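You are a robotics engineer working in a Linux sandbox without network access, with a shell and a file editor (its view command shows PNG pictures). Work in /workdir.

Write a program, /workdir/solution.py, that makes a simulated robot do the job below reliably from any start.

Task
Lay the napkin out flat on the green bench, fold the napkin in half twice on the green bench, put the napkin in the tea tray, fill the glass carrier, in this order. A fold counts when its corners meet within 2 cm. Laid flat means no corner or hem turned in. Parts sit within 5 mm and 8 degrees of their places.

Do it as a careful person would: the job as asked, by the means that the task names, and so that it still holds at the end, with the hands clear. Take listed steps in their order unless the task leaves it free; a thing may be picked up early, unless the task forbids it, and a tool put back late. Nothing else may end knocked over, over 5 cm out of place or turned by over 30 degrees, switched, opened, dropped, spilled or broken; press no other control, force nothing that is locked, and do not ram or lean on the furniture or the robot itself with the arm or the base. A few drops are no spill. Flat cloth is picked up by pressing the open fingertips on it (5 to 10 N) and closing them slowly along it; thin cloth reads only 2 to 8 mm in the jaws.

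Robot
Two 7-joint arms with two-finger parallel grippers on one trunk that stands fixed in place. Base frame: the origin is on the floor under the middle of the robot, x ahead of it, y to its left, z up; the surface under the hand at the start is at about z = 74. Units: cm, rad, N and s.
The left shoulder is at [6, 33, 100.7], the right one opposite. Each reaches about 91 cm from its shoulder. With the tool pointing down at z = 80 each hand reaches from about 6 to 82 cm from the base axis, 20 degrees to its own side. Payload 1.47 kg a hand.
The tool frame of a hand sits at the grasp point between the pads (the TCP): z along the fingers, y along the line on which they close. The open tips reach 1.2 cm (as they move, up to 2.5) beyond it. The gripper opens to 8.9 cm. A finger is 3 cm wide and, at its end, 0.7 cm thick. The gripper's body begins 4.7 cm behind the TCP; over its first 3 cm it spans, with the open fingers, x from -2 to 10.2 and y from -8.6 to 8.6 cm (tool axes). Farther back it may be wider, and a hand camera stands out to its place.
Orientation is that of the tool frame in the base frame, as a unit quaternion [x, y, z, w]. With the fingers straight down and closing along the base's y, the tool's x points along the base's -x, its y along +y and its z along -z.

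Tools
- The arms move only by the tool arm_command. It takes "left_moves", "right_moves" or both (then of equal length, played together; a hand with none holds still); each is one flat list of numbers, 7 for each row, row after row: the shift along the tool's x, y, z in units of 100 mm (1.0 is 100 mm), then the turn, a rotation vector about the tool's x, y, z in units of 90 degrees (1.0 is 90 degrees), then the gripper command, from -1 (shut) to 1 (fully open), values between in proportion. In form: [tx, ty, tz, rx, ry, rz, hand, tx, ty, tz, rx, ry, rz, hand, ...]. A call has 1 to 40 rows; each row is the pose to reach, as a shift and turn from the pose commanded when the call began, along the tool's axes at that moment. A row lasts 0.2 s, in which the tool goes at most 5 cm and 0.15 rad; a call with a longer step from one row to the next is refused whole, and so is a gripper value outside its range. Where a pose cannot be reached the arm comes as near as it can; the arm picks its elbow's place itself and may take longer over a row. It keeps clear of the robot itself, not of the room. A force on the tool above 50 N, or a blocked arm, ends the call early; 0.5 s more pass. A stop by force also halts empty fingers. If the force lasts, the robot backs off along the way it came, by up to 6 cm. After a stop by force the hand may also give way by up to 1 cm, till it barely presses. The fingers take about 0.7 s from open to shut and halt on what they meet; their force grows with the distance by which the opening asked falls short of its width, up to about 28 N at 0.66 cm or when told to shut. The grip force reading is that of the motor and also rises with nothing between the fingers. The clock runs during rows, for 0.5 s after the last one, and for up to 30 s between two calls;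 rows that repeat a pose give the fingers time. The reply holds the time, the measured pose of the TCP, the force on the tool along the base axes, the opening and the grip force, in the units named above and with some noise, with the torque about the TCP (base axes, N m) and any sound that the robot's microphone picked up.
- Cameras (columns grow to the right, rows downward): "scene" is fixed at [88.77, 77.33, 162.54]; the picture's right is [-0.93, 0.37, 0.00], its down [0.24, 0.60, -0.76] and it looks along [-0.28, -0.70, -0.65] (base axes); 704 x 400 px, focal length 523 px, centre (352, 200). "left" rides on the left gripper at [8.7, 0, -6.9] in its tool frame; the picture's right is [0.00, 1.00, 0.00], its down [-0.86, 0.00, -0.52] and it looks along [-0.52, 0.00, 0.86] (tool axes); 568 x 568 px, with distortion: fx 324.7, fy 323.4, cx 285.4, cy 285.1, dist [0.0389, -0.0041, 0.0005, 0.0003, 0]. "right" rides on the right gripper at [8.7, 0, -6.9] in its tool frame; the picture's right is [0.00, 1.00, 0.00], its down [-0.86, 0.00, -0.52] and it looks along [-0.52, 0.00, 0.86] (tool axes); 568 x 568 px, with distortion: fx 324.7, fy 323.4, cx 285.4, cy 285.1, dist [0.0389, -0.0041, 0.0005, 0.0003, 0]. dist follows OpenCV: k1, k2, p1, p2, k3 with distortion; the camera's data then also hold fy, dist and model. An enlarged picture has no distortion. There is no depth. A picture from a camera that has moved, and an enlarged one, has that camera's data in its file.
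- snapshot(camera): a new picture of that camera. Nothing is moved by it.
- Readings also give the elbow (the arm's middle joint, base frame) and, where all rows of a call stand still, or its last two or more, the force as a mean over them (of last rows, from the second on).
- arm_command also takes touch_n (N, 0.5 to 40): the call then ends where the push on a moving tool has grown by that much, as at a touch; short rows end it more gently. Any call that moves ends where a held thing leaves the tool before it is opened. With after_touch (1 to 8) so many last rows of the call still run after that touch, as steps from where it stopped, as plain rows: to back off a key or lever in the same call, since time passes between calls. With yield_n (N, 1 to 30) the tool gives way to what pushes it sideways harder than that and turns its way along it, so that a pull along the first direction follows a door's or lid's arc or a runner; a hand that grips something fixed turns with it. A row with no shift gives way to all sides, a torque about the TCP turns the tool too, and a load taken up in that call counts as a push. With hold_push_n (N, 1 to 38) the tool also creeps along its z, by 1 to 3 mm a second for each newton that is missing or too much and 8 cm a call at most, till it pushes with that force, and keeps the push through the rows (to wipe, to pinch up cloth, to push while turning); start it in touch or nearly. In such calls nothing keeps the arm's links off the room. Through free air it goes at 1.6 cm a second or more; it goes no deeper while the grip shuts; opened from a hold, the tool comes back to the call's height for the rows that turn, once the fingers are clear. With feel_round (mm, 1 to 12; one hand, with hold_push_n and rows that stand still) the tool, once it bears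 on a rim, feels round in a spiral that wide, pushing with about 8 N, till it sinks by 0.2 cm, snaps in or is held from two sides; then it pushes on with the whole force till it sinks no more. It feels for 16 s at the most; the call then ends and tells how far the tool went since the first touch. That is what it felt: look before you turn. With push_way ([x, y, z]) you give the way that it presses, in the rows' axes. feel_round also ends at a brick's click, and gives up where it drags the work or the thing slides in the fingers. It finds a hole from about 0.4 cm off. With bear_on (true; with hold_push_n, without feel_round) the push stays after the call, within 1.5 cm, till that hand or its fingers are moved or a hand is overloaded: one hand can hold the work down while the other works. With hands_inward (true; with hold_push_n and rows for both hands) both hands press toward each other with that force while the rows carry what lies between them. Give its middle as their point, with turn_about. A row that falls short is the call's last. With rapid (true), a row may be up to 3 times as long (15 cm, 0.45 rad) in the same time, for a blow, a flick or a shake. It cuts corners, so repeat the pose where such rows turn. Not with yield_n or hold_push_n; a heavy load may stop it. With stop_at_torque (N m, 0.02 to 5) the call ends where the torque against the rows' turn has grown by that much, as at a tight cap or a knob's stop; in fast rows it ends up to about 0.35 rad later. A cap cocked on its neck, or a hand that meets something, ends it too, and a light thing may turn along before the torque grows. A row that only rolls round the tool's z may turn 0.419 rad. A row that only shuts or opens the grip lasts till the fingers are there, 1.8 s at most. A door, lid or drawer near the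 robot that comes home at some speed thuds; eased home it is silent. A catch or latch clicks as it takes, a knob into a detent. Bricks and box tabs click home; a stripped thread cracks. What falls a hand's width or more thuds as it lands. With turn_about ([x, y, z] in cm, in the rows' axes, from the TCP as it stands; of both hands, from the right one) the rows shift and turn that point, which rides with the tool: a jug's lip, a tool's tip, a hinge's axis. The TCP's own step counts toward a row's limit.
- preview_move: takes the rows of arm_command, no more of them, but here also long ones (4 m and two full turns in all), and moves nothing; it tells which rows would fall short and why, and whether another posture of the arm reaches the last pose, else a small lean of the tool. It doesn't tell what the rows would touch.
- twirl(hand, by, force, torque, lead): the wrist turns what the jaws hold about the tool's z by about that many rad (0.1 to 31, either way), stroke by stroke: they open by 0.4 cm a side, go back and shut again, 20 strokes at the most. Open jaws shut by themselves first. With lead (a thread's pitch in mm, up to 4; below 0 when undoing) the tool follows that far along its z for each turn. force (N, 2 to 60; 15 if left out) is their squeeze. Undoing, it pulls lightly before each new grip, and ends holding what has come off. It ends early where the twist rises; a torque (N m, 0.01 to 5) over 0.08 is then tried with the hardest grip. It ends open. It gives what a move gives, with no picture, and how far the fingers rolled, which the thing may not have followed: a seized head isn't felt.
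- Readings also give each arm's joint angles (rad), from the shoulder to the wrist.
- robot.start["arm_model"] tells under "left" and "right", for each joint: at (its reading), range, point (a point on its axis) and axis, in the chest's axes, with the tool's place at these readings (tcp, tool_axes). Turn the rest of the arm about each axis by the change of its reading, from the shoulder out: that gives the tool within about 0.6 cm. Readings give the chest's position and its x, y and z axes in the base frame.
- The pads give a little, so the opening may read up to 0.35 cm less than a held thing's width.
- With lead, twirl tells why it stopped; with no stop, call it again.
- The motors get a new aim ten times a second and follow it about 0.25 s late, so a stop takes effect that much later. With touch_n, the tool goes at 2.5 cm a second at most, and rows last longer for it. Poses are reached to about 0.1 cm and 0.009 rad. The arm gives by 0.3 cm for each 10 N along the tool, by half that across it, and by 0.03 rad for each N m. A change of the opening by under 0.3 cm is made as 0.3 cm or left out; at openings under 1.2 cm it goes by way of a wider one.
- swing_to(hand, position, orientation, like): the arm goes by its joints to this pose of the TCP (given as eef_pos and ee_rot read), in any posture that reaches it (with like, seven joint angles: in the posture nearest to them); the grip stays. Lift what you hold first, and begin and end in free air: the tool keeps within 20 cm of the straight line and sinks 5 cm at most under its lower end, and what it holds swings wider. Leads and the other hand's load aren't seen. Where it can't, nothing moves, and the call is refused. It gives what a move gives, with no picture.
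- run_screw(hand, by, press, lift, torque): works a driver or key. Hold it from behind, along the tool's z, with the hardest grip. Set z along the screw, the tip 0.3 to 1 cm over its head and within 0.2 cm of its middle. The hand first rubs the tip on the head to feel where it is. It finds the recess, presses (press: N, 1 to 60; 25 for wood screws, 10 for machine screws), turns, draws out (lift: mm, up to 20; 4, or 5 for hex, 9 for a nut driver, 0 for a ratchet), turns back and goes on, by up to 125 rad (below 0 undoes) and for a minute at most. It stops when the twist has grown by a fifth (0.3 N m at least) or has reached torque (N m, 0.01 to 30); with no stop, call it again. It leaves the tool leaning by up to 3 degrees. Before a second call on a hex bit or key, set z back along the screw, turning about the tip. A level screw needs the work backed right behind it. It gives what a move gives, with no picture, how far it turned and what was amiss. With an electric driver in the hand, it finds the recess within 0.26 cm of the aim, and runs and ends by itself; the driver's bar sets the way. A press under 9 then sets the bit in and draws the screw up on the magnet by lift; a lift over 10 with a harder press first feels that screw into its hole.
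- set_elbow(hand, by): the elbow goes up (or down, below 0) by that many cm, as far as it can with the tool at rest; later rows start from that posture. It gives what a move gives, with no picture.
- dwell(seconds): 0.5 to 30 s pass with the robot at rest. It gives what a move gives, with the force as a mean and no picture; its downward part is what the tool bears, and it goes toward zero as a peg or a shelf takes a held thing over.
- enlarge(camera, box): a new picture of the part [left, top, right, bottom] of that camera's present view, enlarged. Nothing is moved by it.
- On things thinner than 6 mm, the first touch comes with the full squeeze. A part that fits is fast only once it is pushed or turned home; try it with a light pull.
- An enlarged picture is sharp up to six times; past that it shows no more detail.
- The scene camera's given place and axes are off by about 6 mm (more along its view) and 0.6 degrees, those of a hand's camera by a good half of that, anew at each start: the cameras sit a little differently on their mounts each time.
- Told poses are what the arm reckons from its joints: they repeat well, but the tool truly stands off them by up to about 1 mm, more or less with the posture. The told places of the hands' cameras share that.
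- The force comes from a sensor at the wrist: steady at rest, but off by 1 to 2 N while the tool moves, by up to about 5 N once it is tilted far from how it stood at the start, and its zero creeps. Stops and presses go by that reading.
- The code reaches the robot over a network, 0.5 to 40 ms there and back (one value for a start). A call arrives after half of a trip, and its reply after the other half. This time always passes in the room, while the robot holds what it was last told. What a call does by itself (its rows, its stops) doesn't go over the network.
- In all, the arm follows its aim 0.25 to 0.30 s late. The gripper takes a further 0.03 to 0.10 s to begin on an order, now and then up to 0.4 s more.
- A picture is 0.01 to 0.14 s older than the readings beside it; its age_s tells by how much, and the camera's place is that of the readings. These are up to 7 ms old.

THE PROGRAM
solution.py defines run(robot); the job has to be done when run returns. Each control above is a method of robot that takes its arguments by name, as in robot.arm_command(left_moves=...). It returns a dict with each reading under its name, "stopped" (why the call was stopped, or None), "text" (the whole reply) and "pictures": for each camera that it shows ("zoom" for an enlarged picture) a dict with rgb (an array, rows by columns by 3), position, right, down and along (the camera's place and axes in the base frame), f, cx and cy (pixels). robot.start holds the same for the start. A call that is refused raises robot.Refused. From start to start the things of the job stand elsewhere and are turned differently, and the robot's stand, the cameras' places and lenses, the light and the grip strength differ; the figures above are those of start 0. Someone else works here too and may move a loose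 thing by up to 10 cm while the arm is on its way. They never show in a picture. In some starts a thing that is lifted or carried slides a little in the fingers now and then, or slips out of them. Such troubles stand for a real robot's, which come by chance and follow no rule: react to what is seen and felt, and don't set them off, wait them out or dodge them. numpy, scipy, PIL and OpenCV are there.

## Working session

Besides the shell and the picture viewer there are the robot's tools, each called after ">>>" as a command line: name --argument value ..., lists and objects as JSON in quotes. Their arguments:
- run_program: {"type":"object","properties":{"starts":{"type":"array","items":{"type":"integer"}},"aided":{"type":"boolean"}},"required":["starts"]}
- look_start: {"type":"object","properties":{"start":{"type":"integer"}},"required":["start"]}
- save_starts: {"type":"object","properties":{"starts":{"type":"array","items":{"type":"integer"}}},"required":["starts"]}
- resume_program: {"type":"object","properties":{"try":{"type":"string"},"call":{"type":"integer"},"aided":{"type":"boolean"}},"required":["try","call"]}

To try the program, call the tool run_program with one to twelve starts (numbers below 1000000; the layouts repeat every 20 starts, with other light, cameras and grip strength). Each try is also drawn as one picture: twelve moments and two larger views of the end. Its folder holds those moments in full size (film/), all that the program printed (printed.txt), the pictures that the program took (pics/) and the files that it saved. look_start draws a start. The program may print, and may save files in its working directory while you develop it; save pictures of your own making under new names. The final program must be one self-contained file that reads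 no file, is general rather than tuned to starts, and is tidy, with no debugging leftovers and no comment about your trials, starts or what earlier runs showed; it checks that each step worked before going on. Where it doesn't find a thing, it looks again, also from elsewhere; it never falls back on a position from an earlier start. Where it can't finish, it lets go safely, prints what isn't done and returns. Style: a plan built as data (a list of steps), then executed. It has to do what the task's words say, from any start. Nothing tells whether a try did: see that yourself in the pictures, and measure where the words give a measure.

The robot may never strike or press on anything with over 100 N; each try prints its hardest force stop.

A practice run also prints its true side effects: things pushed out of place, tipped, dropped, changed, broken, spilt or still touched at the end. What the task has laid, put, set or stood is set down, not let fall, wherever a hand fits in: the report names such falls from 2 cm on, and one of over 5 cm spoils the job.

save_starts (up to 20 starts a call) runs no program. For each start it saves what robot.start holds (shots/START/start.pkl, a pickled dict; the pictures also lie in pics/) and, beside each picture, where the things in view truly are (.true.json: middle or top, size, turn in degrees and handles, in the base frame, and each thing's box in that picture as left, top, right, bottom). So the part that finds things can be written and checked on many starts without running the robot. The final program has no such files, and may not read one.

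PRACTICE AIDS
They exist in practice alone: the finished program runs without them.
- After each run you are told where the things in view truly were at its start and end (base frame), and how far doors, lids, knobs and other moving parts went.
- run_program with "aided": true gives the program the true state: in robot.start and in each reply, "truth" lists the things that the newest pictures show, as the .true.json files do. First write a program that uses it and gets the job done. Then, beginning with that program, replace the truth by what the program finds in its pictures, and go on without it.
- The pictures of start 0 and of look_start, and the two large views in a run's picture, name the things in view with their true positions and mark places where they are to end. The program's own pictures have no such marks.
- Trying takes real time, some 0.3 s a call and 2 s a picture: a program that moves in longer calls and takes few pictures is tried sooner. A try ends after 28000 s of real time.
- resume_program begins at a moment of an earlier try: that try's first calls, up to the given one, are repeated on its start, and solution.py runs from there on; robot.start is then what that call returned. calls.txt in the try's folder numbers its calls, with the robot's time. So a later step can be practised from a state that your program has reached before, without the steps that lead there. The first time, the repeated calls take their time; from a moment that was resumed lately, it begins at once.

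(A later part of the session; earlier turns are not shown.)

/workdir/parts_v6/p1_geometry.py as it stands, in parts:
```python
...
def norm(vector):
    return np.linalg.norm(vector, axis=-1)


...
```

```bash
cd /workdir; for s in 64 66 67 68 69 71 72 74 76 77 79 80; do echo "== $s"; grep -E "DONE|FAIL|MOVED|!!|UNSHEAR|TRUEUP|now|no route" runs/028_start$s/log.txt | cut -c1-170 | head -24; done
```

```text
== 64
101 !! stopped in row 4 (right hand): the force on the tool changed by as much as was asked; the [48.52 -4.86 111.66 178.62 5.32 -5.57 0.] [48.8 -44.88 111.53 174.16 -0.3
136 !! stopped in row 2 (left hand): the held thing left the tool; the commanded pose is now the [47.29 -11.67 79.17 218.79 0.15 -0.43 0.] [58.92 -34.64 79.01 189.76 0.26
155 !! stopped in row 4 (right hand): the force on the tool changed by as much as was asked; the [48.43 -5.88 110.11 180.23 5.29 -6.18 0.] [48.7 -43.6 109.93 180.34 0.23 
210 !! stopped in row 4 (right hand): the force on the tool changed by as much as was asked; the [48.52 -5.66 109.85 180. 5.62 -5.85 0.] [48.76 -44.04 109.97 179.77 -0.11
259 !! stopped in row 3 (right hand): the force on the tool changed by as much as was asked; the [48.54 -5.51 110.1 179.77 5.49 -5.97 0.] [48.89 -43.98 109.98 180.11 -0. 
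290 !! stopped in row 3 (right hand): the force on the tool changed by as much as was asked; the [48.53 -5.64 110.03 179.77 5.38 -5.51 0.] [48.54 -44. 109.83 180.23 0.23 
320 !! stopped in row 3 (right hand): the force on the tool changed by as much as was asked; the [48.6 -5.36 110.13 -0.11 5.38 -5.85 0.] [48.66 -44.14 109.96 180. 0.23 -0
375 !! stopped in row 2 (right hand): the force on the tool changed by as much as was asked; the [48.6 -5.32 110. 180. 5.27 -5.85 0.] [48.85 -44.22 109.94 180. -0.34 0.11
427 !! stopped in row 3 (right hand): the force on the tool changed by as much as was asked; the [48.44 -5.1 110.01 179.89 4.24 -4.13 0.] [48.73 -44.8 109.92 180. 0.23 0.
448 MOVED tea tray [49.4, -57.5, 75.1] 0 call 254
465 DONE lay_flat
484 MOVED chai glass [20.8, 5.2, 8.5] 104 call 278
490 MOVED chai glass [42.6, 15.2, 2.4] 85 call 279
499 tray now [49.19 -57.72 -7.99] [48.51 -57.91 -6.38]
509 TRUEUP 4 [3, 2] {right: [-0.2, 0.5], left: [1., 0.]}
== 66
25 tray now [49.15 -63.81 21.21] [50.1 -63.01 21.13]
79 !! stopped in row 6 (left hand): the force on the tool changed by as much as was asked; the c [49.01 -8.25 111.64 196.1 9.23 -10.3 0.] [49.38 -50.84 111.53 197.38 -0.3
132 !! stopped in row 3 (left hand): the force on the tool changed by as much as was asked; the c [49.99 -7.4 108.8 131.3 8.16 -8.98 0.] [48.14 -46.66 108.79 180. 0.11 0.
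164 !! stopped in row 4 (right hand): the force on the tool changed by as much as was asked; the [48.72 -10.51 110.03 180. 10.35 -12.08 0.] [49.18 -48.71 109.98 180.23 -0
205 DONE lay_flat
253 TRUEUP 1.5 [1, 2] {right: [-0.8, -0.8], left: [-0.1, -0.4]}
298 !! left hand out of reach, approached as far as the arm can: row 2 (row 2: the arm would meet the other arm; short by 3.4 cm and 0.01 rad) [37.74 -42.14 94. 9.99 40.5
299 !! left hand out of reach, approached as far as the arm can: row 1 (row 1: the arm would meet the other arm; short by 8.8 cm and 0.14 rad) [38. 36. 102. 60. 0. 0. 3.]
300 !! left hand out of reach, approached as far as the arm can: row 1 (row 1: the arm would meet the other arm; short by 3.5 cm and 0.0 rad) [37.75 -42.05 94. 9.66 40.19
300 !! left hand out of reach, approached as far as the arm can: row 1 (row 1: the arm would meet the other arm; short by 8.8 cm and 0.14 rad) [38. 36. 102. 60. 0. 0. 3.]
337 !! stopped in row 3 (left hand): the force on the tool changed by as much as was asked; the c [47.8 -12.24 108.9 179.77 8.71 -10.81 0.] [50.45 -49.91 108.75 305.08 0.
376 tray now [49.05 -63.08 21.02] [49.15 -63.81 21.21]
376 DONE lay_flat
421 tray now [49.22 -63.94 21.23] [49.05 -63.08 21.02]
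423 MOVED chai glass [38.7, -6.1, 78.0] 0 call 239
423 carrier now [54.62 -2.91 -10.31] [60.78 -3.58 9.53]
431 TRUEUP 1.5 [0, 3] {left: [-1.1, -1.1], right: [-0.5, -1.2]}
472 !! left hand out of reach, approached as far as the arm can: row 2 (row 2: the arm would meet the other arm; short by 0.3 cm and 0.0 rad) [38.16 -42.79 94. 10.11 41.2
473 !! left hand out of reach, approached as far as the arm can: row 1 (row 1: the arm would meet the other arm; short by 8.4 cm and 0.12 rad) [38. 36. 102. 60. 0. 0. 3.]
474 !! left hand out of reach, approached as far as the arm can: row 1 (row 1: the arm would meet the other arm; short by 8.8 cm and 0.14 rad) [38. 36. 102. 60. 0. 0. 3.]
504 tray now [49.29 -63.11 21.04] [49.22 -63.94 21.23]
== 67
2 MOVED glass carrier [50.7, -4.0, 80.7] 0 call 3
15 FAIL things were moved while they were looked at
125 !! stopped in row 7 (left hand): the force on the tool changed by as much as was asked; the c [49.77 -7.44 111.54 202.78 9.66 -10.12 0.] [47.31 -49.73 111.51 186.77 0
150 !! stopped in row 3 (left hand): the force on the tool changed by as much as was asked; the c [49.65 -9.3 108.12 86.58 8.02 -8.85 0.] [47.34 -47.43 107.68 88.54 0.08 
179 !! stopped in row 3 (left hand): the force on the tool changed by as much as was asked; the c [50.09 -8.12 108.31 81.86 6.96 -7.32 0.] [47.02 -48.19 108.14 102.91 0.2
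232 !! stopped in row 2 (right hand): the force on the tool changed by as much as was asked; the [49.75 -8.9 110.1 176.19 9.44 -10.09 0.] [47.27 -48.14 109.89 176.1 0.11 
284 !! stopped in row 2 (right hand): the force on the tool changed by as much as was asked; the [49.64 -9.19 110.12 175.96 9.16 -10.67 0.] [47.58 -47.79 109.99 175.87 0.
325 DONE lay_flat
349 MOVED chai glass [35.0, -6.0, 78.3] 14 call 185
355 MOVED chai glass [25.2, -5.3, 78.0] 0 call 186
355 MOVED chai glass [33.6, -3.6, 76.4] 85 call 186
376 TRUEUP 4 [3, 2] {right: [-0.3, 0.7], left: [0.7, 1.7]}
486 FAIL the napkin did not come to lie flat
== 68
79 !! stopped in row 3 (right hand): the force on the tool changed by as much as was asked; the [48.73 -1.04 109.97 179.77 1.26 -1.61 0.] [48.67 -37.78 110.03 179.89 0. 0
145 !! stopped in row 6 (left hand): the force on the tool changed by as much as was asked; the c [48.75 1.69 111.45 210.49 0.17 -0.19 0.] [48.68 -40.44 111.65 318.67 0. 
183 !! stopped in row 6 (right hand): the force on the tool changed by as much as was asked; the [48.8 -1.4 109.94 180. 1.03 -1.49 0.] [48.75 -37.27 110.03 180.11 -0.11 -
216 !! stopped in row 2 (right hand): the force on the tool changed by as much as was asked; the [48.65 -2.3 109.94 180.23 2.99 -2.75 0.] [48.87 -36.42 109.92 180.11 -0.3
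257 !! stopped in row 4 (right hand): the force on the tool changed by as much as was asked; the [49.69 0.62 108.97 80.34 -0.09 -0.07 0.] [47.69 -38.12 109.14 180.34 0.11
290 !! stopped in row 2 (right hand): the force on the tool changed by as much as was asked; the [48.61 -0.49 110.07 0.23 1.95 -1.37 0.] [48.65 -38.28 109.95 180.11 0.46 
334 DONE lay_flat
362 MOVED chai glass [26.2, 2.9, 78.0] 0 call 196
362 MOVED chai glass [34.2, 3.8, 78.4] 28 call 196
367 !! stopped in row 17 (left hand): the force on the tool passed its limit at 53 N (the reading [34.41 -3.88 77.33 92.97 8. -32. 0.] [34.4 -33.68 77.2 273.25 8. -0. 0.]
367 FAIL the napkin slipped from the fingers or caught on something
367 MOVED chai glass [35.2, 5.7, 78.0] 0 call 197
401 !! stopped in row 3 (left hand): the force on the tool changed by as much as was asked; the c [48.52 -0.75 109.97 180. 1.49 -1.15 0.] [48.69 -38.19 109.9 180.11 0.11 
434 !! stopped in row 4 (left hand): the force on the tool changed by as much as was asked; the c [48.86 -0.14 110. 179.89 -0.46 -0.11 0.] [48.83 -38.51 109.97 179.77 0.1
477 DONE lay_flat
558 carrier now [51.84 2.39 27.43] [51.56 6.33 -18.2]
== 69
62 !! stopped in row 6 (right hand): the force on the tool changed by as much as was asked; the [47.28 -7.86 108.98 179.77 5.26 -5.97 0.] [49.87 -42.12 108.83 90.81 -0.08
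91 !! stopped in row 3 (right hand): the force on the tool changed by as much as was asked; the [48.53 -4.62 110.1 179.89 4.47 -4.48 0.] [48.66 -43.09 109.94 180.34 -0.11
134 DONE lay_flat
277 !! stopped in row 6 (left hand): the force on the tool changed by as much as was asked; the c [48.59 -5.39 110.25 179.77 5.49 -5.74 0.] [48.77 -44.69 109.98 90.65 -0.
307 !! stopped in row 4 (left hand): the force on the tool changed by as much as was asked; the c [48.38 -5.04 110.04 179.77 5.5 -5.98 0.] [48.74 -42.57 110.03 180.11 0. 
337 !! stopped in row 3 (right hand): the force on the tool changed by as much as was asked; the [48.68 -6.41 110.01 180.34 5.18 -5.95 0.] [48.73 -41.33 109.99 180.23 0.1
364 !! stopped in row 13 (right hand): the held thing left the tool; the commanded pose is now th [48.51 -12.42 110.07 -0. 5.47 -5.84 0.] [48.75 -35.35 109.95 180. 0. 0. 
399 !! stopped in row 7 (right hand): the force on the tool changed by as much as was asked; the [48.68 -3.25 111.63 28.99 3.87 -3.97 0.] [48.76 -44.46 111.58 187.11 0.01
424 !! stopped in row 5 (right hand): the force on the tool changed by as much as was asked; the [48.6 -6.58 110.18 180.23 6.33 -7.45 0.] [48.74 -41.1 109.95 180. -0.11 0
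457 !! stopped in row 7 (left hand): the force on the tool changed by as much as was asked; the c [48.45 -2.77 111.56 222.03 4.39 -4.09 0.] [48.91 -45.05 111.41 211.21 0.
481 !! stopped in row 4 (left hand): the force on the tool changed by as much as was asked; the c [49.4 -4.29 109.05 260.01 4.34 -4.29 0.] [47.98 -41.84 109.03 179.89 -0.
495 FAIL the napkin did not come to lie flat
== 71
2 MOVED glass carrier [59.6, -1.2, 80.7] 0 call 3
20 FAIL things were moved while they were looked at
109 !! stopped in row 3 (right hand): the force on the tool changed by as much as was asked; the [49.25 -1.43 111.68 179.54 4.57 -4.14 0.] [49.55 -41.32 111.51 182.86 0.1
134 !! stopped in row 3 (right hand): the force on the tool changed by as much as was asked; the [49.28 -2.15 111.76 176.44 4.24 -3.8 0.] [49.36 -40.67 111.56 175.19 0.34
134 MOVED glass carrier [56.4, -2.1, 80.7] 0 call 73
157 MOVED chai glass [47.7, 6.3, 78.0] 0 call 85
162 !! stopped in row 3 (left hand): the force on the tool changed by as much as was asked; the c [49.38 -2.2 111.43 165.04 3.87 -3.98 0.] [49.63 -40.57 111.58 173.23 -0.
162 MOVED glass carrier [58.6, -11.2, 80.7] 0 call 87
173 carrier now [58.72 -10.96 6.83] [59.67 -1.1 -8.19]
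216 !! stopped in row 6 (right hand): the held thing left the tool; the commanded pose is now the [49.49 -25.22 124.05 48.56 0. 0. 0.]
243 MOVED glass carrier [63.6, -17.9, 80.7] 89 call 121
261 MOVED glass carrier [66.4, -19.2, 80.7] 0 call 133
266 carrier now [66.54 -19.02 23.92] [58.72 -10.96 6.83]
280 MOVED glass carrier [67.5, -14.5, 80.7] 0 call 138
291 MOVED glass carrier [67.4, -15.5, 80.7] 0 call 144
293 MOVED glass carrier [66.5, -15.9, 80.7] 0 call 145
294 !! stopped in row 2 (left hand): the held thing left the tool; the commanded pose is now the [61.24 -9.94 79.78 145.67 -0.03 -0.47 0.]
294 MOVED glass carrier [62.3, -22.7, 80.7] 0 call 146
297 MOVED glass carrier [62.2, -24.3, 80.7] 0 call 147
302 MOVED glass carrier [49.4, -28.9, 80.7] 0 call 148
325 !! stopped in row 2 (left hand): the force on the tool passed its limit at 50 N (the readings [43.23 -26.43 76.63 96.63 0.81 -6.95 3.2] [69.17 -38.24 76.45 260.18 0. 
347 MOVED glass carrier [56.3, -23.0, 80.6] 90 call 176
354 FAIL a glass has been moved
399 FAIL a glass has been moved
== 72
100 !! stopped in row 5 (right hand): the force on the tool changed by as much as was asked; the [48.59 2.67 108.9 179.89 -0.23 0.11 0.] [50.56 -34.81 108.85 92.43 0. 0. 
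127 !! stopped in row 4 (right hand): the force on the tool changed by as much as was asked; the [49.75 3.21 111.57 3.55 -0.24 0.45 0.] [49.62 -33.26 111.62 168.41 -0.01 
161 !! stopped in row 4 (right hand): the force on the tool changed by as much as was asked; the [49.45 3.57 109.97 179.66 0. 0.11 0.] [49.57 -33.41 109.92 180. 0.11 -0.2
191 !! stopped in row 3 (left hand): the force on the tool changed by as much as was asked; the c [48.44 6.42 108.91 93.65 0.01 -0.16 0.] [50.63 -34.28 108.89 179.77 -0.1
195 MOVED tea tray [54.9, -48.1, 75.1] 0 call 114
206 tray now [54.42 -48.29 12.16] [55.05 -47.47 13.69]
256 MOVED tea tray [54.8, -48.8, 75.1] 0 call 146
284 !! stopped in row 5 (left hand): the force on the tool changed by as much as was asked; the c [49.46 4.63 111.58 57.49 0.31 -0.09 0.] [49.75 -35.57 111.6 209.18 -0.41
343 !! stopped in row 4 (right hand): the force on the tool changed by as much as was asked; the [49.49 1.57 111.57 159.83 1.51 -1.32 0.] [49.65 -32.37 111.47 146.9 0.08 
354 tray now [54.3 -48.91 11.6] [54.42 -48.29 12.16]
367 !! stopped in row 5 (right hand): the force on the tool changed by as much as was asked; the [48.95 4.89 111.48 121.85 0. 0. 0.] [50.23 -37.27 111.55 152.34 0.3 0.28 
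393 !! stopped in row 4 (left hand): the force on the tool changed by as much as was asked; the c [48.71 4.71 111.56 127.28 0.05 -0.15 0.] [50.15 -37.03 111.57 149.87 0.0
451 !! stopped in row 3 (left hand): the force on the tool changed by as much as was asked; the c [48.96 0.96 111.66 170.02 1.58 -1.63 0.] [50.08 -33.1 111.52 223.54 0.15
473 !! stopped in row 3 (right hand): the force on the tool changed by as much as was asked; the [48.96 1.59 111.6 169.79 -0.08 0.35 0.] [50.31 -33.91 111.46 200.28 -0.34
484 tray now [53.99 -49.51 11.27] [54.3 -48.91 11.6]
484 FAIL the napkin did not come to lie flat
== 74
17 FAIL things were moved while they were looked at
49 FAIL things were moved while they were looked at
77 FAIL things were moved while they were looked at
109 FAIL things were moved while they were looked at
136 FAIL things were moved while they were looked at
164 FAIL things were moved while they were looked at
193 FAIL things were moved while they were looked at
220 FAIL things were moved while they were looked at
== 76
58 !! stopped in row 3 (right hand): the force on the tool changed by as much as was asked; the [49.57 6.34 107.98 77.09 0.16 -0.02 0.] [48.43 -33.81 107.98 89.84 0. 0.16
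106 !! stopped in row 3 (left hand): the force on the tool changed by as much as was asked; the c [49.72 6.04 109.93 178.05 0.34 -0.12 0.] [48.42 -33.08 110.01 178.05 0. 
112 MOVED tea tray [55.1, -45.8, 75.1] 0 call 71
156 !! stopped in row 5 (left hand): the force on the tool changed by as much as was asked; the c [49.66 5.7 110.09 4.24 0.23 0.01 0.] [48.44 -32.99 110.04 178.05 0.23 0.
194 DONE lay_flat
207 UNSHEAR 0.9 -1.55 1.37 0.60
225 MOVED chai glass [36.3, 9.2, 78.3] 16 call 143
232 MOVED chai glass [37.1, 10.4, 78.0] 0 call 144
247 TRUEUP 4 [3, 0] {left: [-1.7, 0.3], right: [0., -0.4]}
316 tray now [54.65 -45.95 -10.25] [55.28 -45.52 -9.5]
347 !! stopped in row 3 (right hand): the force on the tool changed by as much as was asked; the [49.95 6.21 109.96 177.82 -0.23 0. 0.] [48.48 -33.37 109.99 326.28 0.22 -
374 !! stopped in row 4 (left hand): the force on the tool changed by as much as was asked; the c [49.73 5.89 110. 177.82 -0.01 -0.34 0.] [48.46 -33.16 109.91 178.28 -0.1
404 !! stopped in row 4 (right hand): the force on the tool changed by as much as was asked; the [49.66 5.74 111.64 169.56 0.22 -0.13 0.] [48.33 -33.34 111.56 99.49 0.3 0
481 FAIL the napkin did not come to lie flat
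== 77
78 !! stopped in row 7 (left hand): the force on the tool changed by as much as was asked; the c [48.98 8.29 111.58 207.07 -0.2 -0.17 0.] [48.74 -33.97 111.55 201.43 -0.1
103 !! stopped in row 4 (left hand): the force on the tool changed by as much as was asked; the c [47.7 4.45 108.87 180.23 0. -0.34 0.] [49.74 -32.12 108.82 92.51 0.24 -0
141 DONE lay_flat
170 MOVED chai glass [31.7, 9.3, 78.0] 0 call 93
176 MOVED chai glass [31.5, 10.1, 78.0] 0 call 94
176 MOVED chai glass [41.5, 8.3, 78.0] 0 call 94
229 !! left hand out of reach, approached as far as the arm can: row 2 (row 2: the arm would meet the other arm; short by 4.9 cm and 0.0 rad) [43.85 -24.34 94. -10.04 25.
233 carrier now [54.31 6.8 21.53] [53.51 12.01 -2.33]
284 carrier now [53.41 12.08 -2.17] [54.31 6.8 21.53]
320 !! stopped in row 7 (left hand): the force on the tool changed by as much as was asked; the c [48.69 7.99 111.47 216.22 0.15 0.29 0.] [48.79 -33.96 111.54 108.96 0.03
380 !! stopped in row 2 (right hand): the force on the tool changed by as much as was asked; the [49.86 6.21 108.77 180.11 -0.11 -0.34 0.] [47.68 -33.96 108.72 91.46 0. -
434 !! stopped in row 2 (right hand): the held thing left the tool; the commanded pose is now the [65.16 -24.07 94. 186.65 -0.11 -0.12 0.]
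450 !! stopped in row 5 (right hand): the force on the tool changed by as much as was asked; the [49.66 5.83 108.97 258.72 -0.09 -0.07 0.] [47.8 -30.15 109.01 179.89 0. 0
491 FAIL the napkin did not come to lie flat
== 79
70 !! stopped in row 4 (left hand): the force on the tool changed by as much as was asked; the c [48.15 -13.14 111.73 171.38 12.67 -15.74 0.] [48.61 -49.88 111.66 170.48 
105 !! stopped in row 3 (left hand): the force on the tool changed by as much as was asked; the c [48.35 -12.35 110.11 180. 11.16 -14.15 0.] [48.83 -50.87 109.94 179.77 0
194 !! stopped in row 5 (right hand): the force on the tool changed by as much as was asked; the [48.33 -10.1 111.77 169.92 10.45 -12.35 0.] [48.82 -52.96 111.55 69.89 0.
223 !! stopped in row 4 (right hand): the force on the tool changed by as much as was asked; the [48.17 -14.11 111.62 185.02 13.22 -17.31 0.] [48.83 -49.01 111.52 173.58 
249 !! stopped in row 4 (right hand): the held thing left the tool; the commanded pose is now the [48.4 -11.82 110.03 179.88 9.88 -12.54 0.] [48.69 -51.27 109.96 179.89 0
258 !! left hand out of reach, approached as far as the arm can: row 2 (row 2: the arm is stretched; short by 5.3 cm and 0.05 rad) [35.25 -25.89 80.55 233.58 0. 0. 0.]
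299 !! stopped in row 3 (right hand): the force on the tool changed by as much as was asked; the [48.22 -11.07 111.78 181.97 10.44 -12.24 0.] [48.83 -52.29 111.54 117.99 
329 !! stopped in row 3 (right hand): the force on the tool changed by as much as was asked; the [48.21 -12.01 110.13 180. 10.23 -12.65 0.] [48.62 -51.08 110.05 180. 0. 0
373 DONE lay_flat
400 MOVED chai glass [29.8, -6.4, 78.0] 0 call 223
420 TRUEUP 4 [2, 3] {right: [-0.6, 1.], left: [0.3, 2.]}
== 80
91 !! stopped in row 7 (left hand): the force on the tool changed by as much as was asked; the c [48.26 1.63 111.47 154.93 0.05 0.22 0.] [49.68 -40.3 111.47 195.63 0.08 0
110 !! stopped in row 2 (left hand): the held thing left the tool; the commanded pose is now the [45.01 -19.47 79.1 229.18 0.33 -0.73 0.]
129 !! stopped in row 4 (left hand): the force on the tool changed by as much as was asked; the c [47.24 -2.46 108.82 182.52 -0.12 0.11 0.] [50.75 -38.17 108.84 94.21 0.0
184 !! stopped in row 4 (right hand): the held thing left the tool; the commanded pose is now the [48.4 -0.26 109.86 182.18 0.12 -0.34 0.] [49.6 -38.26 109.98 181.95 -0.1
227 !! stopped in row 8 (right hand): the force on the tool changed by as much as was asked; the [48.33 1.69 111.48 177.02 -0.23 0.12 0.] [49.71 -40.27 111.52 150.82 -0.1
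254 !! stopped in row 3 (right hand): the force on the tool changed by as much as was asked; the [48.12 -2.28 109.99 182.06 3.03 -2.58 0.] [49.75 -36.22 109.9 182.18 -0.1
286 !! stopped in row 3 (right hand): the force on the tool changed by as much as was asked; the [48.27 -0.18 109.96 181.95 0. 0. 0.] [49.54 -38.5 110.01 181.95 0.23 0.12
341 !! stopped in row 3 (left hand): the force on the tool changed by as much as was asked; the c [48.38 0.22 109.95 182.29 -0.11 -0.12 0.] [49.68 -38.66 109.97 182.06 0.
378 DONE lay_flat
393 UNSHEAR 0.9 0.95 -0.59 0.52
443 TRUEUP 4 [1, 0] {right: [-0.7, -0.8], left: [0.4, 0.5]}
```

```bash
cd /workdir && cat > dev/f9.py <<'E'
import sys,re,glob,ast,numpy as np
np.set_printoptions(precision=1,suppress=True,linewidth=200)
for d in sorted(glob.glob(f'/workdir/runs/{sys.argv[1]}_start*')):
    out=''
    for l in open(d+'/log.txt'):
        w=l.split()
        if w[1]=='EXP': e=re.search(r'open1: ([\d.]+), open2: ([\d.]+)',l).groups()
        if w[1]=='FLAT': out+=f'\n{d[-2:]} t{w[0]} o{e[0]}/{e[1]} shear {w[2]}'
        if w[1]=='TRUEUP': out+=' TU'+w[2]
        if w[1]=='lifted': last=l.split('lifted')[1].strip()
        if w[1] in('hung','landed','fold1','trued','fold2','tray') and 'pairs' in l:
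            p=[float(v) for v in l.split('pairs')[1].strip(' []\n').split()]
            if w[1]=='hung': out+=' | w'+last
            out+=f' {w[1]} '+('%.1f,%.1f'%tuple(p[:2]) if p[2]>15 else '%.1f'%p[2])
    print(out.strip())
E
python3 dev/f9.py 028
```

```text
64 t465 o3.6/6.5 shear 0.32 | w[0.22, 0.22] hung 0.9,1.2 landed 0.9,0.9 fold1 0.8,1.0 TU4 trued 0.7,0.7 | w[0.29, 0.25] hung 5.7 landed 6.2 fold2 6.2 tray 4.9
66 t205 o4.8/5.0 shear -0.29 | w[0.23, 0.23] hung 1.4,3.6 landed 0.4,1.2 fold1 0.5,1.1 TU1.5 trued 0.4,1.1 | w[0.27, 0.27] hung 13.9 landed 8.6 fold2 8.5
66 t376 o3.6/6.5 shear -1.55 | w[0.19, 0.19] hung 1.0,2.5 landed 1.3,1.6 fold1 1.3,1.6 TU1.5 trued 1.3,1.6 | w[0.27, 0.27] hung 3.2 landed 3.6 fold2 3.7 tray 2.5
67 t325 o4.8/6.5 shear 2.00 | w[0.22, 0.25] hung 1.0,2.3 landed 0.8,1.8 fold1 0.8,1.9 TU4 trued 0.8,1.3 | w[0.79, 0.32] hung 2.7 landed 2.8 fold2 2.6 tray 2.9
68 t334 o4.8/8.2 shear -0.51 | w[0.23, 0.2] hung 2.7,2.9
68 t477 o3.6/5.0 shear 0.32 | w[0.2, 0.2] hung 2.5,2.5 landed 1.2,2.6 fold1 1.2,2.7 | w[0.33, 0.69] hung 4.4 landed 3.4 fold2 3.4 tray 3.9
69 t134 o3.6/5.0 shear -1.01 | w[0.21, 0.21] hung 1.0,1.7 landed 0.1,1.1 fold1 0.2,1.1 | w[0.75, 0.27] hung 3.9 landed 4.4 fold2 4.3 tray 5.4



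76 t207 o3.6/6.5 shear 1.37 | w[0.21, 0.21] hung 0.9,1.5 landed 0.4,1.7 fold1 0.4,1.7 TU4 trued 0.3,1.5 | w[0.29, 0.31] hung 4.7 landed 5.6 fold2 5.9 tray 5.4
77 t141 o3.6/8.2 shear 0.96 | w[0.21, 0.21] hung 2.1,6.5 landed 0.7,1.0 fold1 0.4,1.0 | w[0.35, 0.32] hung 13.1 landed 12.5 fold2 12.4 tray 11.8
79 t373 o4.8/6.5 shear 1.98 | w[0.24, 0.24] hung 1.7,2.7 landed 1.2,2.2 fold1 1.2,2.1 TU4 trued 1.2,1.7 | w[0.36, 0.32] hung 4.5 landed 5.3 fold2 5.2 tray 5.3
80 t393 o4.8/8.2 shear -0.59 | w[0.21, 0.21] hung 0.4,3.2 landed 0.8,1.1 fold1 0.9,1.1 TU4 trued 0.6,0.8 | w[0.29, 0.44] hung 3.8 landed 3.2 fold2 3.4 tray 2.8
```

```bash
cd /workdir && cat dev/sheet.py; python3 - <<'E'
import glob,cv2,numpy as np
ims=[]
for f in sorted(glob.glob('/workdir/runs/028_start*/d*_fold2.jpg')):
    im=cv2.resize(cv2.imread(f),(400,400)); cv2.putText(im,f.split('start')[1][:2],(5,20),0,0.7,(0,255,255),2); ims.append(im)
while len(ims)%4: ims.append(ims[0]*0)
cv2.imwrite('/workdir/viz/a.jpg',np.vstack([np.hstack(ims[i:i+4]) for i in range(0,len(ims),4)]))
E
for s in 64 66 67 68 69 76 77 79 80; do grep -E " (hung way|landed|fold2|runway)" runs/028_start$s/log.txt | grep -A3 runway | cut -c1-200; done
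```

```text
import glob,sys,cv2,numpy as np
# sheet.py run starts(comma) n scale [tag] [first]
run,starts,n,sc=sys.argv[1],sys.argv[2].split(','),int(sys.argv[3]),float(sys.argv[4]); tag=sys.argv[5] if len(sys.argv)>5 else 'top'; first=int(sys.argv[6]) if len(sys.argv)>6 else 1
rows=[]; W=int(560*sc)
for s in starts:
    fs=sorted(glob.glob(f'/workdir/runs/{run}_start{s}/d*_{tag}*.jpg'))[first:][:n]
    ims=[cv2.resize(cv2.imread(f),(W,W),interpolation=cv2.INTER_AREA) for f in fs]
    ims+=[np.zeros((W,W,3),np.uint8)]*(n-len(ims)); r=np.hstack(ims); cv2.putText(r,str(s),(3,16),0,0.6,(0,255,255),2); rows.append(r)
cv2.imwrite('/workdir/viz/a.jpg',np.vstack(rows))
540 runway 260 25 0 262.01
543 hung way 260 call 309 [[61.9, -12.0, 74.1], [63.3, -12.4, 76.4], [66.0, -13.2, 77.8], [64.0, -11.9, 76.7]] 0.08 93.4 pairs [0.91 2.63 5.65]
549 landed call 310 [[60.9, -18.0, 74.9], [60.8, -20.8, 74.1], [63.9, -23.4, 74.1], [62.5, -20.4, 74.1]] 0.26 77.7 pairs [1.75 2.91 6.23]
558 fold2 call 316 [[61.1, -18.0, 75.0], [60.9, -20.8, 74.1], [63.9, -23.4, 74.1], [62.7, -20.4, 74.1]] 0.3 76.0 pairs [1.84 2.95 6.15]
286 runway 280 25 0 291.21
288 hung way 280 call 165 [[37.6, -22.8, 74.1], [46.2, -17.1, 76.6], [48.3, -14.6, 77.4], [42.3, -15.3, 74.2]] 0.1 93.3 pairs [3.36 4.92 13.88]
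294 landed call 166 [[41.5, -26.9, 74.1], [47.7, -27.1, 74.1], [49.7, -24.4, 74.1], [43.7, -23.1, 74.9]] 0.29 77.2 pairs [3.36 4.46 8.57]
307 fold2 call 176 [[41.5, -27.0, 74.1], [47.8, -27.1, 74.1], [49.6, -24.5, 74.1], [43.7, -23.2, 74.9]] 0.32 77.5 pairs [3.16 4.46 8.48]
--
460 runway 280 25 0 291.22
462 hung way 280 call 260 [[49.2, -15.2, 75.1], [47.4, -15.4, 75.2], [47.7, -16.7, 75.9], [48.6, -16.0, 78.1]] 0.06 92.9 pairs [1.51 1.81 3.2]
468 landed call 261 [[49.3, -22.8, 74.1], [47.7, -23.5, 74.1], [47.5, -24.5, 74.1], [49.7, -26.4, 74.4]] 0.23 77.6 pairs [1.02 1.75 3.63]
479 fold2 call 269 [[49.6, -22.3, 74.1], [48.0, -23.0, 74.1], [47.8, -24.0, 74.1], [50.0, -26.0, 74.4]] 0.27 76.5 pairs [1.02 1.75 3.73]
411 runway 255 25 0 254.56
415 hung way 255 call 217 [[61.6, -13.9, 75.1], [60.5, -15.5, 77.0], [61.7, -15.4, 76.6], [60.7, -13.6, 76.9]] 0.08 93.2 pairs [1.27 1.91 2.72]
421 landed call 218 [[60.3, -22.5, 74.1], [58.4, -24.5, 74.2], [59.4, -25.0, 74.1], [59.1, -24.0, 74.3]] 0.24 77.3 pairs [0.87 1.06 2.76]
431 fold2 call 224 [[59.9, -22.3, 74.1], [58.3, -24.3, 74.2], [59.3, -24.8, 74.1], [58.7, -24.0, 74.4]] 0.27 76.1 pairs [0.54 1.04 2.57]
542 runway 270 25 0 271.67
544 hung way 270 call 294 [[49.3, -0.4, 77.6], [47.8, -4.5, 77.2], [48.5, -1.0, 76.4], [46.4, -1.6, 77.9]] 0.08 93.0 pairs [1.56 2.65 4.38]
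550 landed call 295 [[49.2, -10.7, 74.2], [47.4, -13.2, 74.1], [48.5, -10.0, 74.1], [46.3, -11.4, 74.2]] 0.24 76.7 pairs [0.99 2.11 3.38]
558 fold2 call 301 [[49.3, -10.8, 74.2], [47.4, -13.2, 74.1], [48.6, -10.0, 74.1], [46.4, -11.4, 74.2]] 0.26 76.6 pairs [1.07 2.06 3.42]
187 runway 270 25 0 270.85
189 hung way 270 call 108 [[48.1, -7.6, 74.6], [49.8, -7.0, 77.6], [50.0, -6.0, 77.6], [50.3, -6.2, 77.4]] 0.07 93.6 pairs [0.41 0.96 3.89]
195 landed call 109 [[48.8, -13.1, 74.1], [50.6, -17.1, 74.1], [50.8, -15.6, 74.1], [50.8, -15.7, 74.1]] 0.26 76.8 pairs [0.1 1.41 4.39]
205 fold2 call 115 [[48.3, -13.1, 74.1], [50.3, -16.9, 74.1], [50.2, -15.7, 74.2], [50.2, -15.7, 74.1]] 0.27 76.1 pairs [0.1 1.2 4.29]
275 runway 260 23 0 260.49
279 hung way 260 call 173 [[72.1, 0.4, 76.7], [70.0, 0.3, 75.4], [72.8, -2.2, 78.2], [72.7, -2.2, 78.2]] 0.07 92.5 pairs [0.1 2.47 4.68]
285 landed call 174 [[70.2, -10.3, 74.1], [68.8, -9.1, 74.2], [71.4, -13.8, 74.2], [71.4, -14.1, 74.1]] 0.25 76.9 pairs [0.32 1.85 5.64]
293 fold2 call 180 [[70.5, -9.9, 74.1], [69.1, -8.8, 74.2], [71.6, -13.7, 74.1], [71.7, -14.1, 74.1]] 0.27 76.9 pairs [0.41 1.78 5.9]
210 runway 260 25 0 246.44
213 hung way 260 call 114 [[52.6, 7.5, 74.8], [57.1, 0.3, 74.1], [63.0, -0.1, 77.1], [64.0, 2.1, 77.1]] 0.1 91.9 pairs [2.42 6.63 13.08]
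218 landed call 115 [[53.1, -1.7, 74.5], [53.2, -9.6, 74.1], [61.2, -11.2, 74.1], [61.8, -10.0, 74.2]] 0.27 77.1 pairs [1.35 7.91 12.49]
233 fold2 call 121 [[53.1, -1.5, 74.5], [53.2, -9.5, 74.1], [61.2, -10.9, 74.1], [61.8, -9.7, 74.1]] 0.3 76.7 pairs [1.34 8.01 12.41]
447 runway 275 25 0 273.66
450 hung way 275 call 254 [[47.3, -17.0, 74.1], [48.6, -17.5, 76.3], [50.1, -17.2, 76.8], [49.5, -15.1, 77.5]] 0.09 93.0 pairs [1.61 2.29 4.47]
456 landed call 255 [[49.9, -22.1, 74.1], [49.0, -27.3, 74.1], [51.5, -27.1, 74.1], [51.5, -25.8, 74.7]] 0.24 77.3 pairs [1.43 2.51 5.28]
468 fold2 call 261 [[50.5, -21.8, 74.1], [49.4, -26.9, 74.1], [51.9, -26.8, 74.1], [51.9, -25.5, 74.6]] 0.28 76.7 pairs [1.39 2.5 5.22]
464 runway 255 23 0 242.75
468 hung way 255 call 264 [[73.3, -10.6, 77.4], [70.7, -7.9, 76.7], [72.3, -9.9, 77.0], [72.9, -10.5, 77.5]] 0.08 92.2 pairs [0.42 0.98 3.81]
474 landed call 265 [[69.7, -21.4, 74.1], [67.7, -19.0, 74.9], [69.5, -20.1, 74.3], [69.0, -20.7, 74.2]] 0.21 78.0 pairs [0.79 0.99 3.22]
484 fold2 call 271 [[68.2, -21.2, 74.2], [65.7, -19.0, 74.9], [67.7, -19.9, 74.3], [67.5, -20.6, 74.2]] 0.26 77.8 pairs [0.73 0.92 3.4]
```

View /workdir/viz/a.jpg

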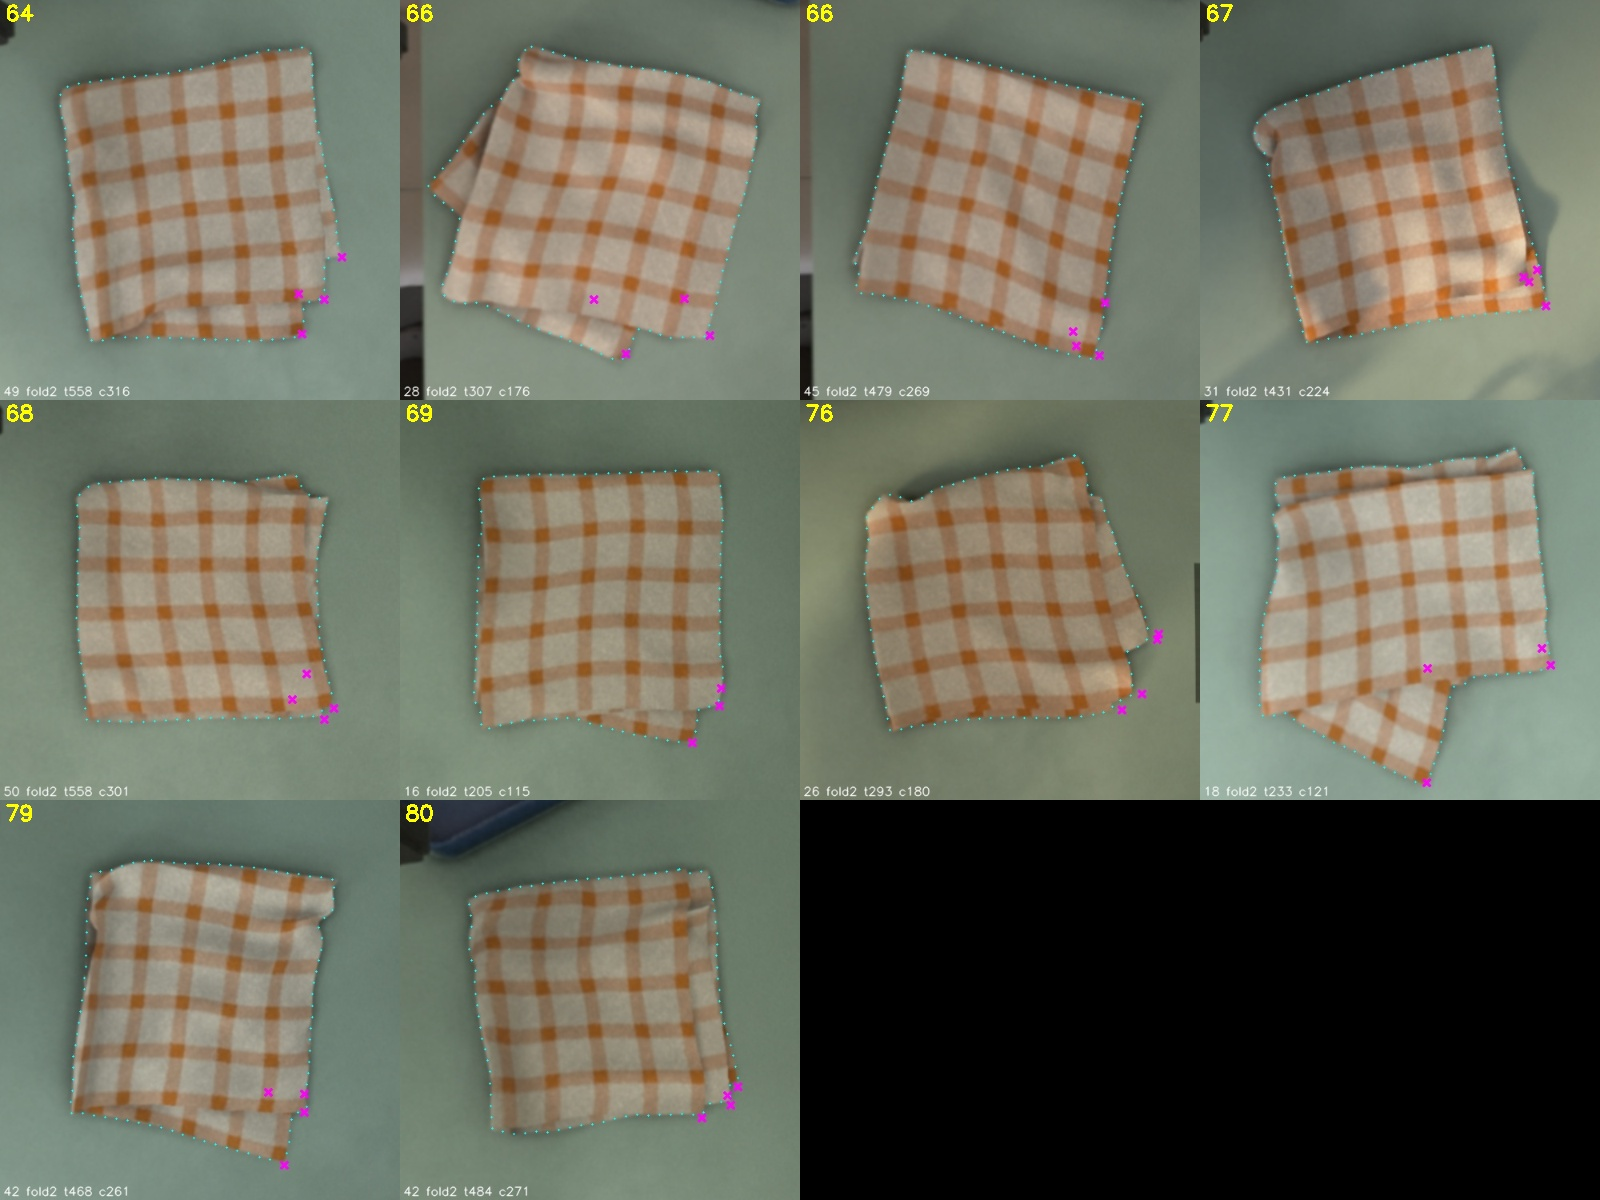

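```bash
cd /workdir && cat > dev/g9.py <<'E'
import sys,re,glob,ast,numpy as np
np.set_printoptions(precision=1,suppress=True,linewidth=200,sign=' ')
def U(a): return np.array([np.cos(np.radians(a)),np.sin(np.radians(a))])
for d in sorted(glob.glob(f'/workdir/runs/{sys.argv[1]}_start*')):
    n=0
    for l in open(d+'/log.txt'):
        w=l.split(); m=re.search(r'\[\[.*?\]\]',l)
        if w[1]=='FLAT':
            F=np.array(ast.literal_eval(m.group(0))); c=F.mean(0); n=0
            far=[int(i) for i in np.argsort(-F[:,0])[:2]]; near=[i for i in range(4) if i not in far]
            fl,fr=sorted(far,key=lambda i:-F[i,1]); nl,nr=sorted(near,key=lambda i:-F[i,1])
            print(d[-2:],'NL',nl,'shear',w[2],'sides',np.linalg.norm(F-np.roll(F,-1,0),axis=1),'z',F[:,2]-74)
        if w[1] in('hung','landed','fold1','trued','fold2','tray') and 'pairs' in l:
            C=np.array(ast.literal_eval(m.group(0)))
            if w[1]=='hung': n+=1; way=float(w[3]); R=np.array([[*-U(way),0],[*U(way-90),0],[0,0,1]])
            if n==1: print('    %-6s top-bottom L'%w[1],R@(C[fl]-C[nl]),'R',R@(C[fr]-C[nr]),'width top %.1f bot %.1f'%(np.linalg.norm(C[fl]-C[fr]),np.linalg.norm(C[nl]-C[nr])))
            elif w[1]!='tray': print('    %-6s'%w[1],*[f'{k}{(R@(C[i]-C.mean(0)))[:3 if w[1]=="hung" else 2]}' for k,i in (('T',fl),('I1',nl),('I2',nr),('U',fr))])
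E
python3 dev/g9.py 028
```

```text
64 NL 0 shear 0.32 sides [ 33.5  33.2  33.4  32.9] z [ 0.1  0.1  0.5  0.1]
    hung   top-bottom L [-0.1 -0.5  1.1] R [ 0.6 -0.6 -0.3] width top 33.4 bot 33.3
    landed top-bottom L [-0.9 -0.1 -0.1] R [ 0.3 -0.5  0.7] width top 33.6 bot 33.1
    fold1  top-bottom L [-1.  -0.  -0.1] R [ 0.2 -0.5  0.6] width top 33.6 bot 33.0
    trued  top-bottom L [-0.7 -0.   0. ] R [ 0.2 -0.6  0.3] width top 33.3 bot 32.7
    hung   T[ 0.5 -0.1  0.5] I1[ 0.   1.9 -2.2] I2[-0.1  0.5  0.2] U[-0.4 -2.3  1.5]
    landed T[ 0.3 -0.4] I1[ 2.4  1.6] I2[-0.4  1.2] U[-2.4 -2.3]
    fold2  T[ 0.3 -0.5] I1[ 2.4  1.5] I2[-0.4  1.2] U[-2.4 -2.2]
66 NL 3 shear -0.29 sides [ 33.9  33.5  33.6  32.9] z [ 0.1  0.1  0.1  0.1]
    hung   top-bottom L [ 1.3  0.4  0.2] R [ 3.6  0.3  0.3] width top 33.2 bot 33.2
    landed top-bottom L [ 0.1  0.4  0.1] R [ 0.8  0.9  0.2] width top 33.5 bot 34.0
    fold1  top-bottom L [ 0.1  0.4  0.2] R [ 0.8  0.8  0.2] width top 33.4 bot 33.8
    trued  top-bottom L [ 0.1  0.4  0.1] R [ 0.8  0.8  0.2] width top 33.6 bot 34.1
    hung   T[ 2.  -5.1  1.8] I1[ 2.3  0.9 -1.4] I2[-4.2  6.8 -1.5] U[-0.1 -2.6  1. ]
    landed T[ 0.3 -4.2] I1[ 2.6  1.5] I2[-0.8  4.4] U[-2.1 -1.7]
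    fold2  T[ 0.2 -4.1] I1[ 2.6  1.5] I2[-0.8  4.4] U[-2.  -1.8]
66 NL 1 shear -1.55 sides [ 34.1  33.6  33.5  33.3] z [ 0.1  0.1  0.1  0.1]
    hung   top-bottom L [ 2.   1.4 -0.7] R [ 0.5  0.9  0.1] width top 32.9 bot 32.5
    landed top-bottom L [ 1.   1.2  0. ] R [ 0.5  1.2  0.2] width top 33.4 bot 33.4
    fold1  top-bottom L [ 1.1  1.1  0. ] R [ 0.5  1.2  0.2] width top 33.3 bot 33.4
    trued  top-bottom L [ 1.   1.2  0. ] R [ 0.5  1.2  0.2] width top 33.6 bot 33.6
    hung   T[ 0.4 -1.1 -1. ] I1[ 0.6  0.7 -0.9] I2[-0.8  0.7 -0.2] U[-0.2 -0.3  2. ]
    landed T[ 1.3 -1. ] I1[ 0.9  0.7] I2[-0.   1.1] U[-2.3 -0.8]
    fold2  T[ 1.4 -1. ] I1[ 1.   0.7] I2[ 0.   1.1] U[-2.3 -0.8]
67 NL 0 shear 2.00 sides [ 33.2  33.6  32.7  33.4] z [ 1.1  0.1  0.1  0.1]
    hung   top-bottom L [ 0.9 -1.7  1.1] R [-0.4 -0.9 -0.1] width top 32.5 bot 33.3
    landed top-bottom L [-0.4 -1.7  0.1] R [ 0.3 -0.7  0. ] width top 32.7 bot 33.7
    fold1  top-bottom L [-0.6 -1.7  0.2] R [ 0.3 -0.7  0. ] width top 32.6 bot 33.7
    trued  top-bottom L [-0.5 -1.1  0.2] R [ 0.3 -0.8  0. ] width top 33.5 bot 33.8
    hung   T[ 0.9  0.7  0.5] I1[ 0.8 -0.3 -1.3] I2[-1.   0.4  0.6] U[-0.6 -0.8  0.2]
    landed T[-0.1  0.2] I1[ 1.7 -0.6] I2[-0.7  0.7] U[-0.9 -0.4]
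    fold2  T[-0.2  0.3] I1[ 1.7 -0.4] I2[-0.6  0.6] U[-0.9 -0.5]
68 NL 3 shear -0.51 sides [ 32.9  33.   32.2  32. ] z [ 0.1  1.1  0.1  1. ]
    hung   top-bottom L [ 1.1  2.1 -1.7] R [ 2.4  1.   0.8] width top 32.9 bot 31.8
68 NL 3 shear 0.32 sides [ 32.9  33.1  32.5  32.7] z [ 0.1  1.1  0.4  0.7]
    hung   top-bottom L [ 1.1  1.7 -1.4] R [ 2.3  0.6  0.7] width top 33.4 bot 32.3
    landed top-bottom L [ 2.4  1.   0. ] R [ 0.2  0.5  1.1] width top 32.8 bot 32.3
    fold1  top-bottom L [ 2.5  0.9  0. ] R [ 0.2  0.5  1.1] width top 32.7 bot 32.3
    hung   T[ 1.5 -1.3  0.3] I1[ 0.3  1.6  0.6] I2[ 0.9 -0.5 -0.9] U[-2.6  0.2 -0.1]
    landed T[ 0.6 -1.4] I1[-0.1  1.5] I2[ 1.3 -0.7] U[-1.9  0.4]
    fold2  T[ 0.5 -1.4] I1[-0.1  1.5] I2[ 1.3 -0.7] U[-1.8  0.5]
69 NL 3 shear -1.01 sides [ 33.5  33.3  33.7  33.7] z [ 0.1  0.1  0.1  0.1]
    hung   top-bottom L [ 1.4  0.8  0.4] R [-0.5  0.7 -0.5] width top 32.6 bot 32.6
    landed top-bottom L [ 0.1  0.1  0. ] R [ 0.3  1.  -0.3] width top 32.8 bot 33.7
    fold1  top-bottom L [ 0.2  0.1  0. ] R [ 0.3  1.  -0.2] width top 32.8 bot 33.7
    hung   T[ 0.7 -0.5  0.8] I1[ 0.5 -0.7  0.6] I2[-0.9  1.4 -2.2] U[-0.3 -0.3  0.8]
    landed T[-0.2 -0.5] I1[-0.3 -0.5] I2[ 2.3  1.5] U[-1.7 -0.4]
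    fold2  T[-0.3 -0.5] I1[-0.3 -0.5] I2[ 2.3  1.5] U[-1.5 -0.5]
76 NL 1 shear 1.37 sides [ 33.4  33.8  32.8  32.3] z [ 0.1  0.1  0.1  0.3]
    hung   top-bottom L [ 1.4  0.3 -0.5] R [ 0.6  0.7  0.2] width top 33.1 bot 33.5
    landed top-bottom L [ 1.7 -0.2  0. ] R [-0.   0.4  0. ] width top 33.1 bot 33.8
    fold1  top-bottom L [ 1.7 -0.2  0. ] R [-0.   0.4  0. ] width top 33.1 bot 33.8
    trued  top-bottom L [ 1.5 -0.2  0. ] R [-0.1  0.3  0. ] width top 33.3 bot 34.0
    hung   T[ 1.3  0.  -0.4] I1[ 0.9  2.1 -1.7] I2[-1.1 -1.1  1.1] U[-1.1 -1.   1.1]
    landed T[ 1.5  0.5] I1[ 2.4  2.1] I2[-1.8 -1.3] U[-2.1 -1.3]
    fold2  T[ 1.7  0.5] I1[ 2.5  2.1] I2[-1.9 -1.2] U[-2.3 -1.4]
77 NL 0 shear 0.96 sides [ 33.8  32.3  33.5  33.7] z [ 0.1  0.1  0.1  0.3]
    hung   top-bottom L [ 1.9 -0.4  0.9] R [ 6.5  0.7  0.3] width top 32.5 bot 33.4
    landed top-bottom L [-0.4 -0.5 -0.1] R [ 1.   0.1  0. ] width top 33.4 bot 34.0
    fold1  top-bottom L [-0.1 -0.4 -0.1] R [ 1.   0.1  0. ] width top 33.4 bot 33.9
    hung   T[ 0.5 -4.8  1.3] I1[ 3.8  7.4 -1. ] I2[-2.5  1.7 -1.7] U[-1.8 -4.2  1.3]
    landed T[-1.1 -4.7] I1[ 5.6  5.3] I2[-2.2  3.8] U[-2.4 -4.4]
    fold2  T[-1.  -4.7] I1[ 5.6  5.3] I2[-2.3  3.8] U[-2.3 -4.3]
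79 NL 0 shear 1.98 sides [ 33.9  33.   33.   33.3] z [ 0.1  0.1  0.1  0.4]
    hung   top-bottom L [ 1.8 -1.9  0.5] R [ 0.5 -1.4 -0.8] width top 33.0 bot 33.5
    landed top-bottom L [-0.4 -2.1  0.4] R [ 0.6 -1.   0. ] width top 33.2 bot 34.3
    fold1  top-bottom L [-0.3 -2.   0.4] R [ 0.6 -1.   0. ] width top 33.0 bot 34.0
    trued  top-bottom L [-0.3 -1.6  0.4] R [ 0.7 -1.   0. ] width top 33.5 bot 34.1
    hung   T[ 1.5 -0.8  1.3] I1[-0.2  1.6 -2.1] I2[-0.8  0.3  0.1] U[-0.6 -1.2  0.6]
    landed T[-0.3 -1. ] I1[ 3.5  0.3] I2[-1.6  1.6] U[-1.6 -0.9]
    fold2  T[-0.3 -0.9] I1[ 3.5  0.1] I2[-1.5  1.7] U[-1.6 -0.8]
80 NL 2 shear -0.59 sides [ 33.3  33.3  33.5  33.7] z [ 0.1  0.7  0.1  0.3]
    hung   top-bottom L [ 2.9 -0.5  1.2] R [ 0.   0.1 -0.4] width top 32.6 bot 33.0
    landed top-bottom L [-0.4 -0.5  0.5] R [ 0.7  0.8  0.1] width top 32.7 bot 33.9
    fold1  top-bottom L [-0.4 -0.5  0.6] R [ 0.7  0.8  0. ] width top 32.5 bot 33.7
    trued  top-bottom L [-0.4 -0.2  0.6] R [ 0.5  0.4  0. ] width top 33.5 bot 34.0
    hung   T[ 1.3  2.  -0.5] I1[-0.2 -0.  -0.2] I2[-0.6 -0.8  0.3] U[-0.6 -1.2  0.2]
    landed T[ 0.9  1.6] I1[ 0.3 -0.5] I2[-0.4 -0.1] U[-0.9 -1. ]
    fold2  T[ 0.7  1.8] I1[ 0.4 -0.3] I2[-0.4 -0.3] U[-0.8 -1.2]
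```

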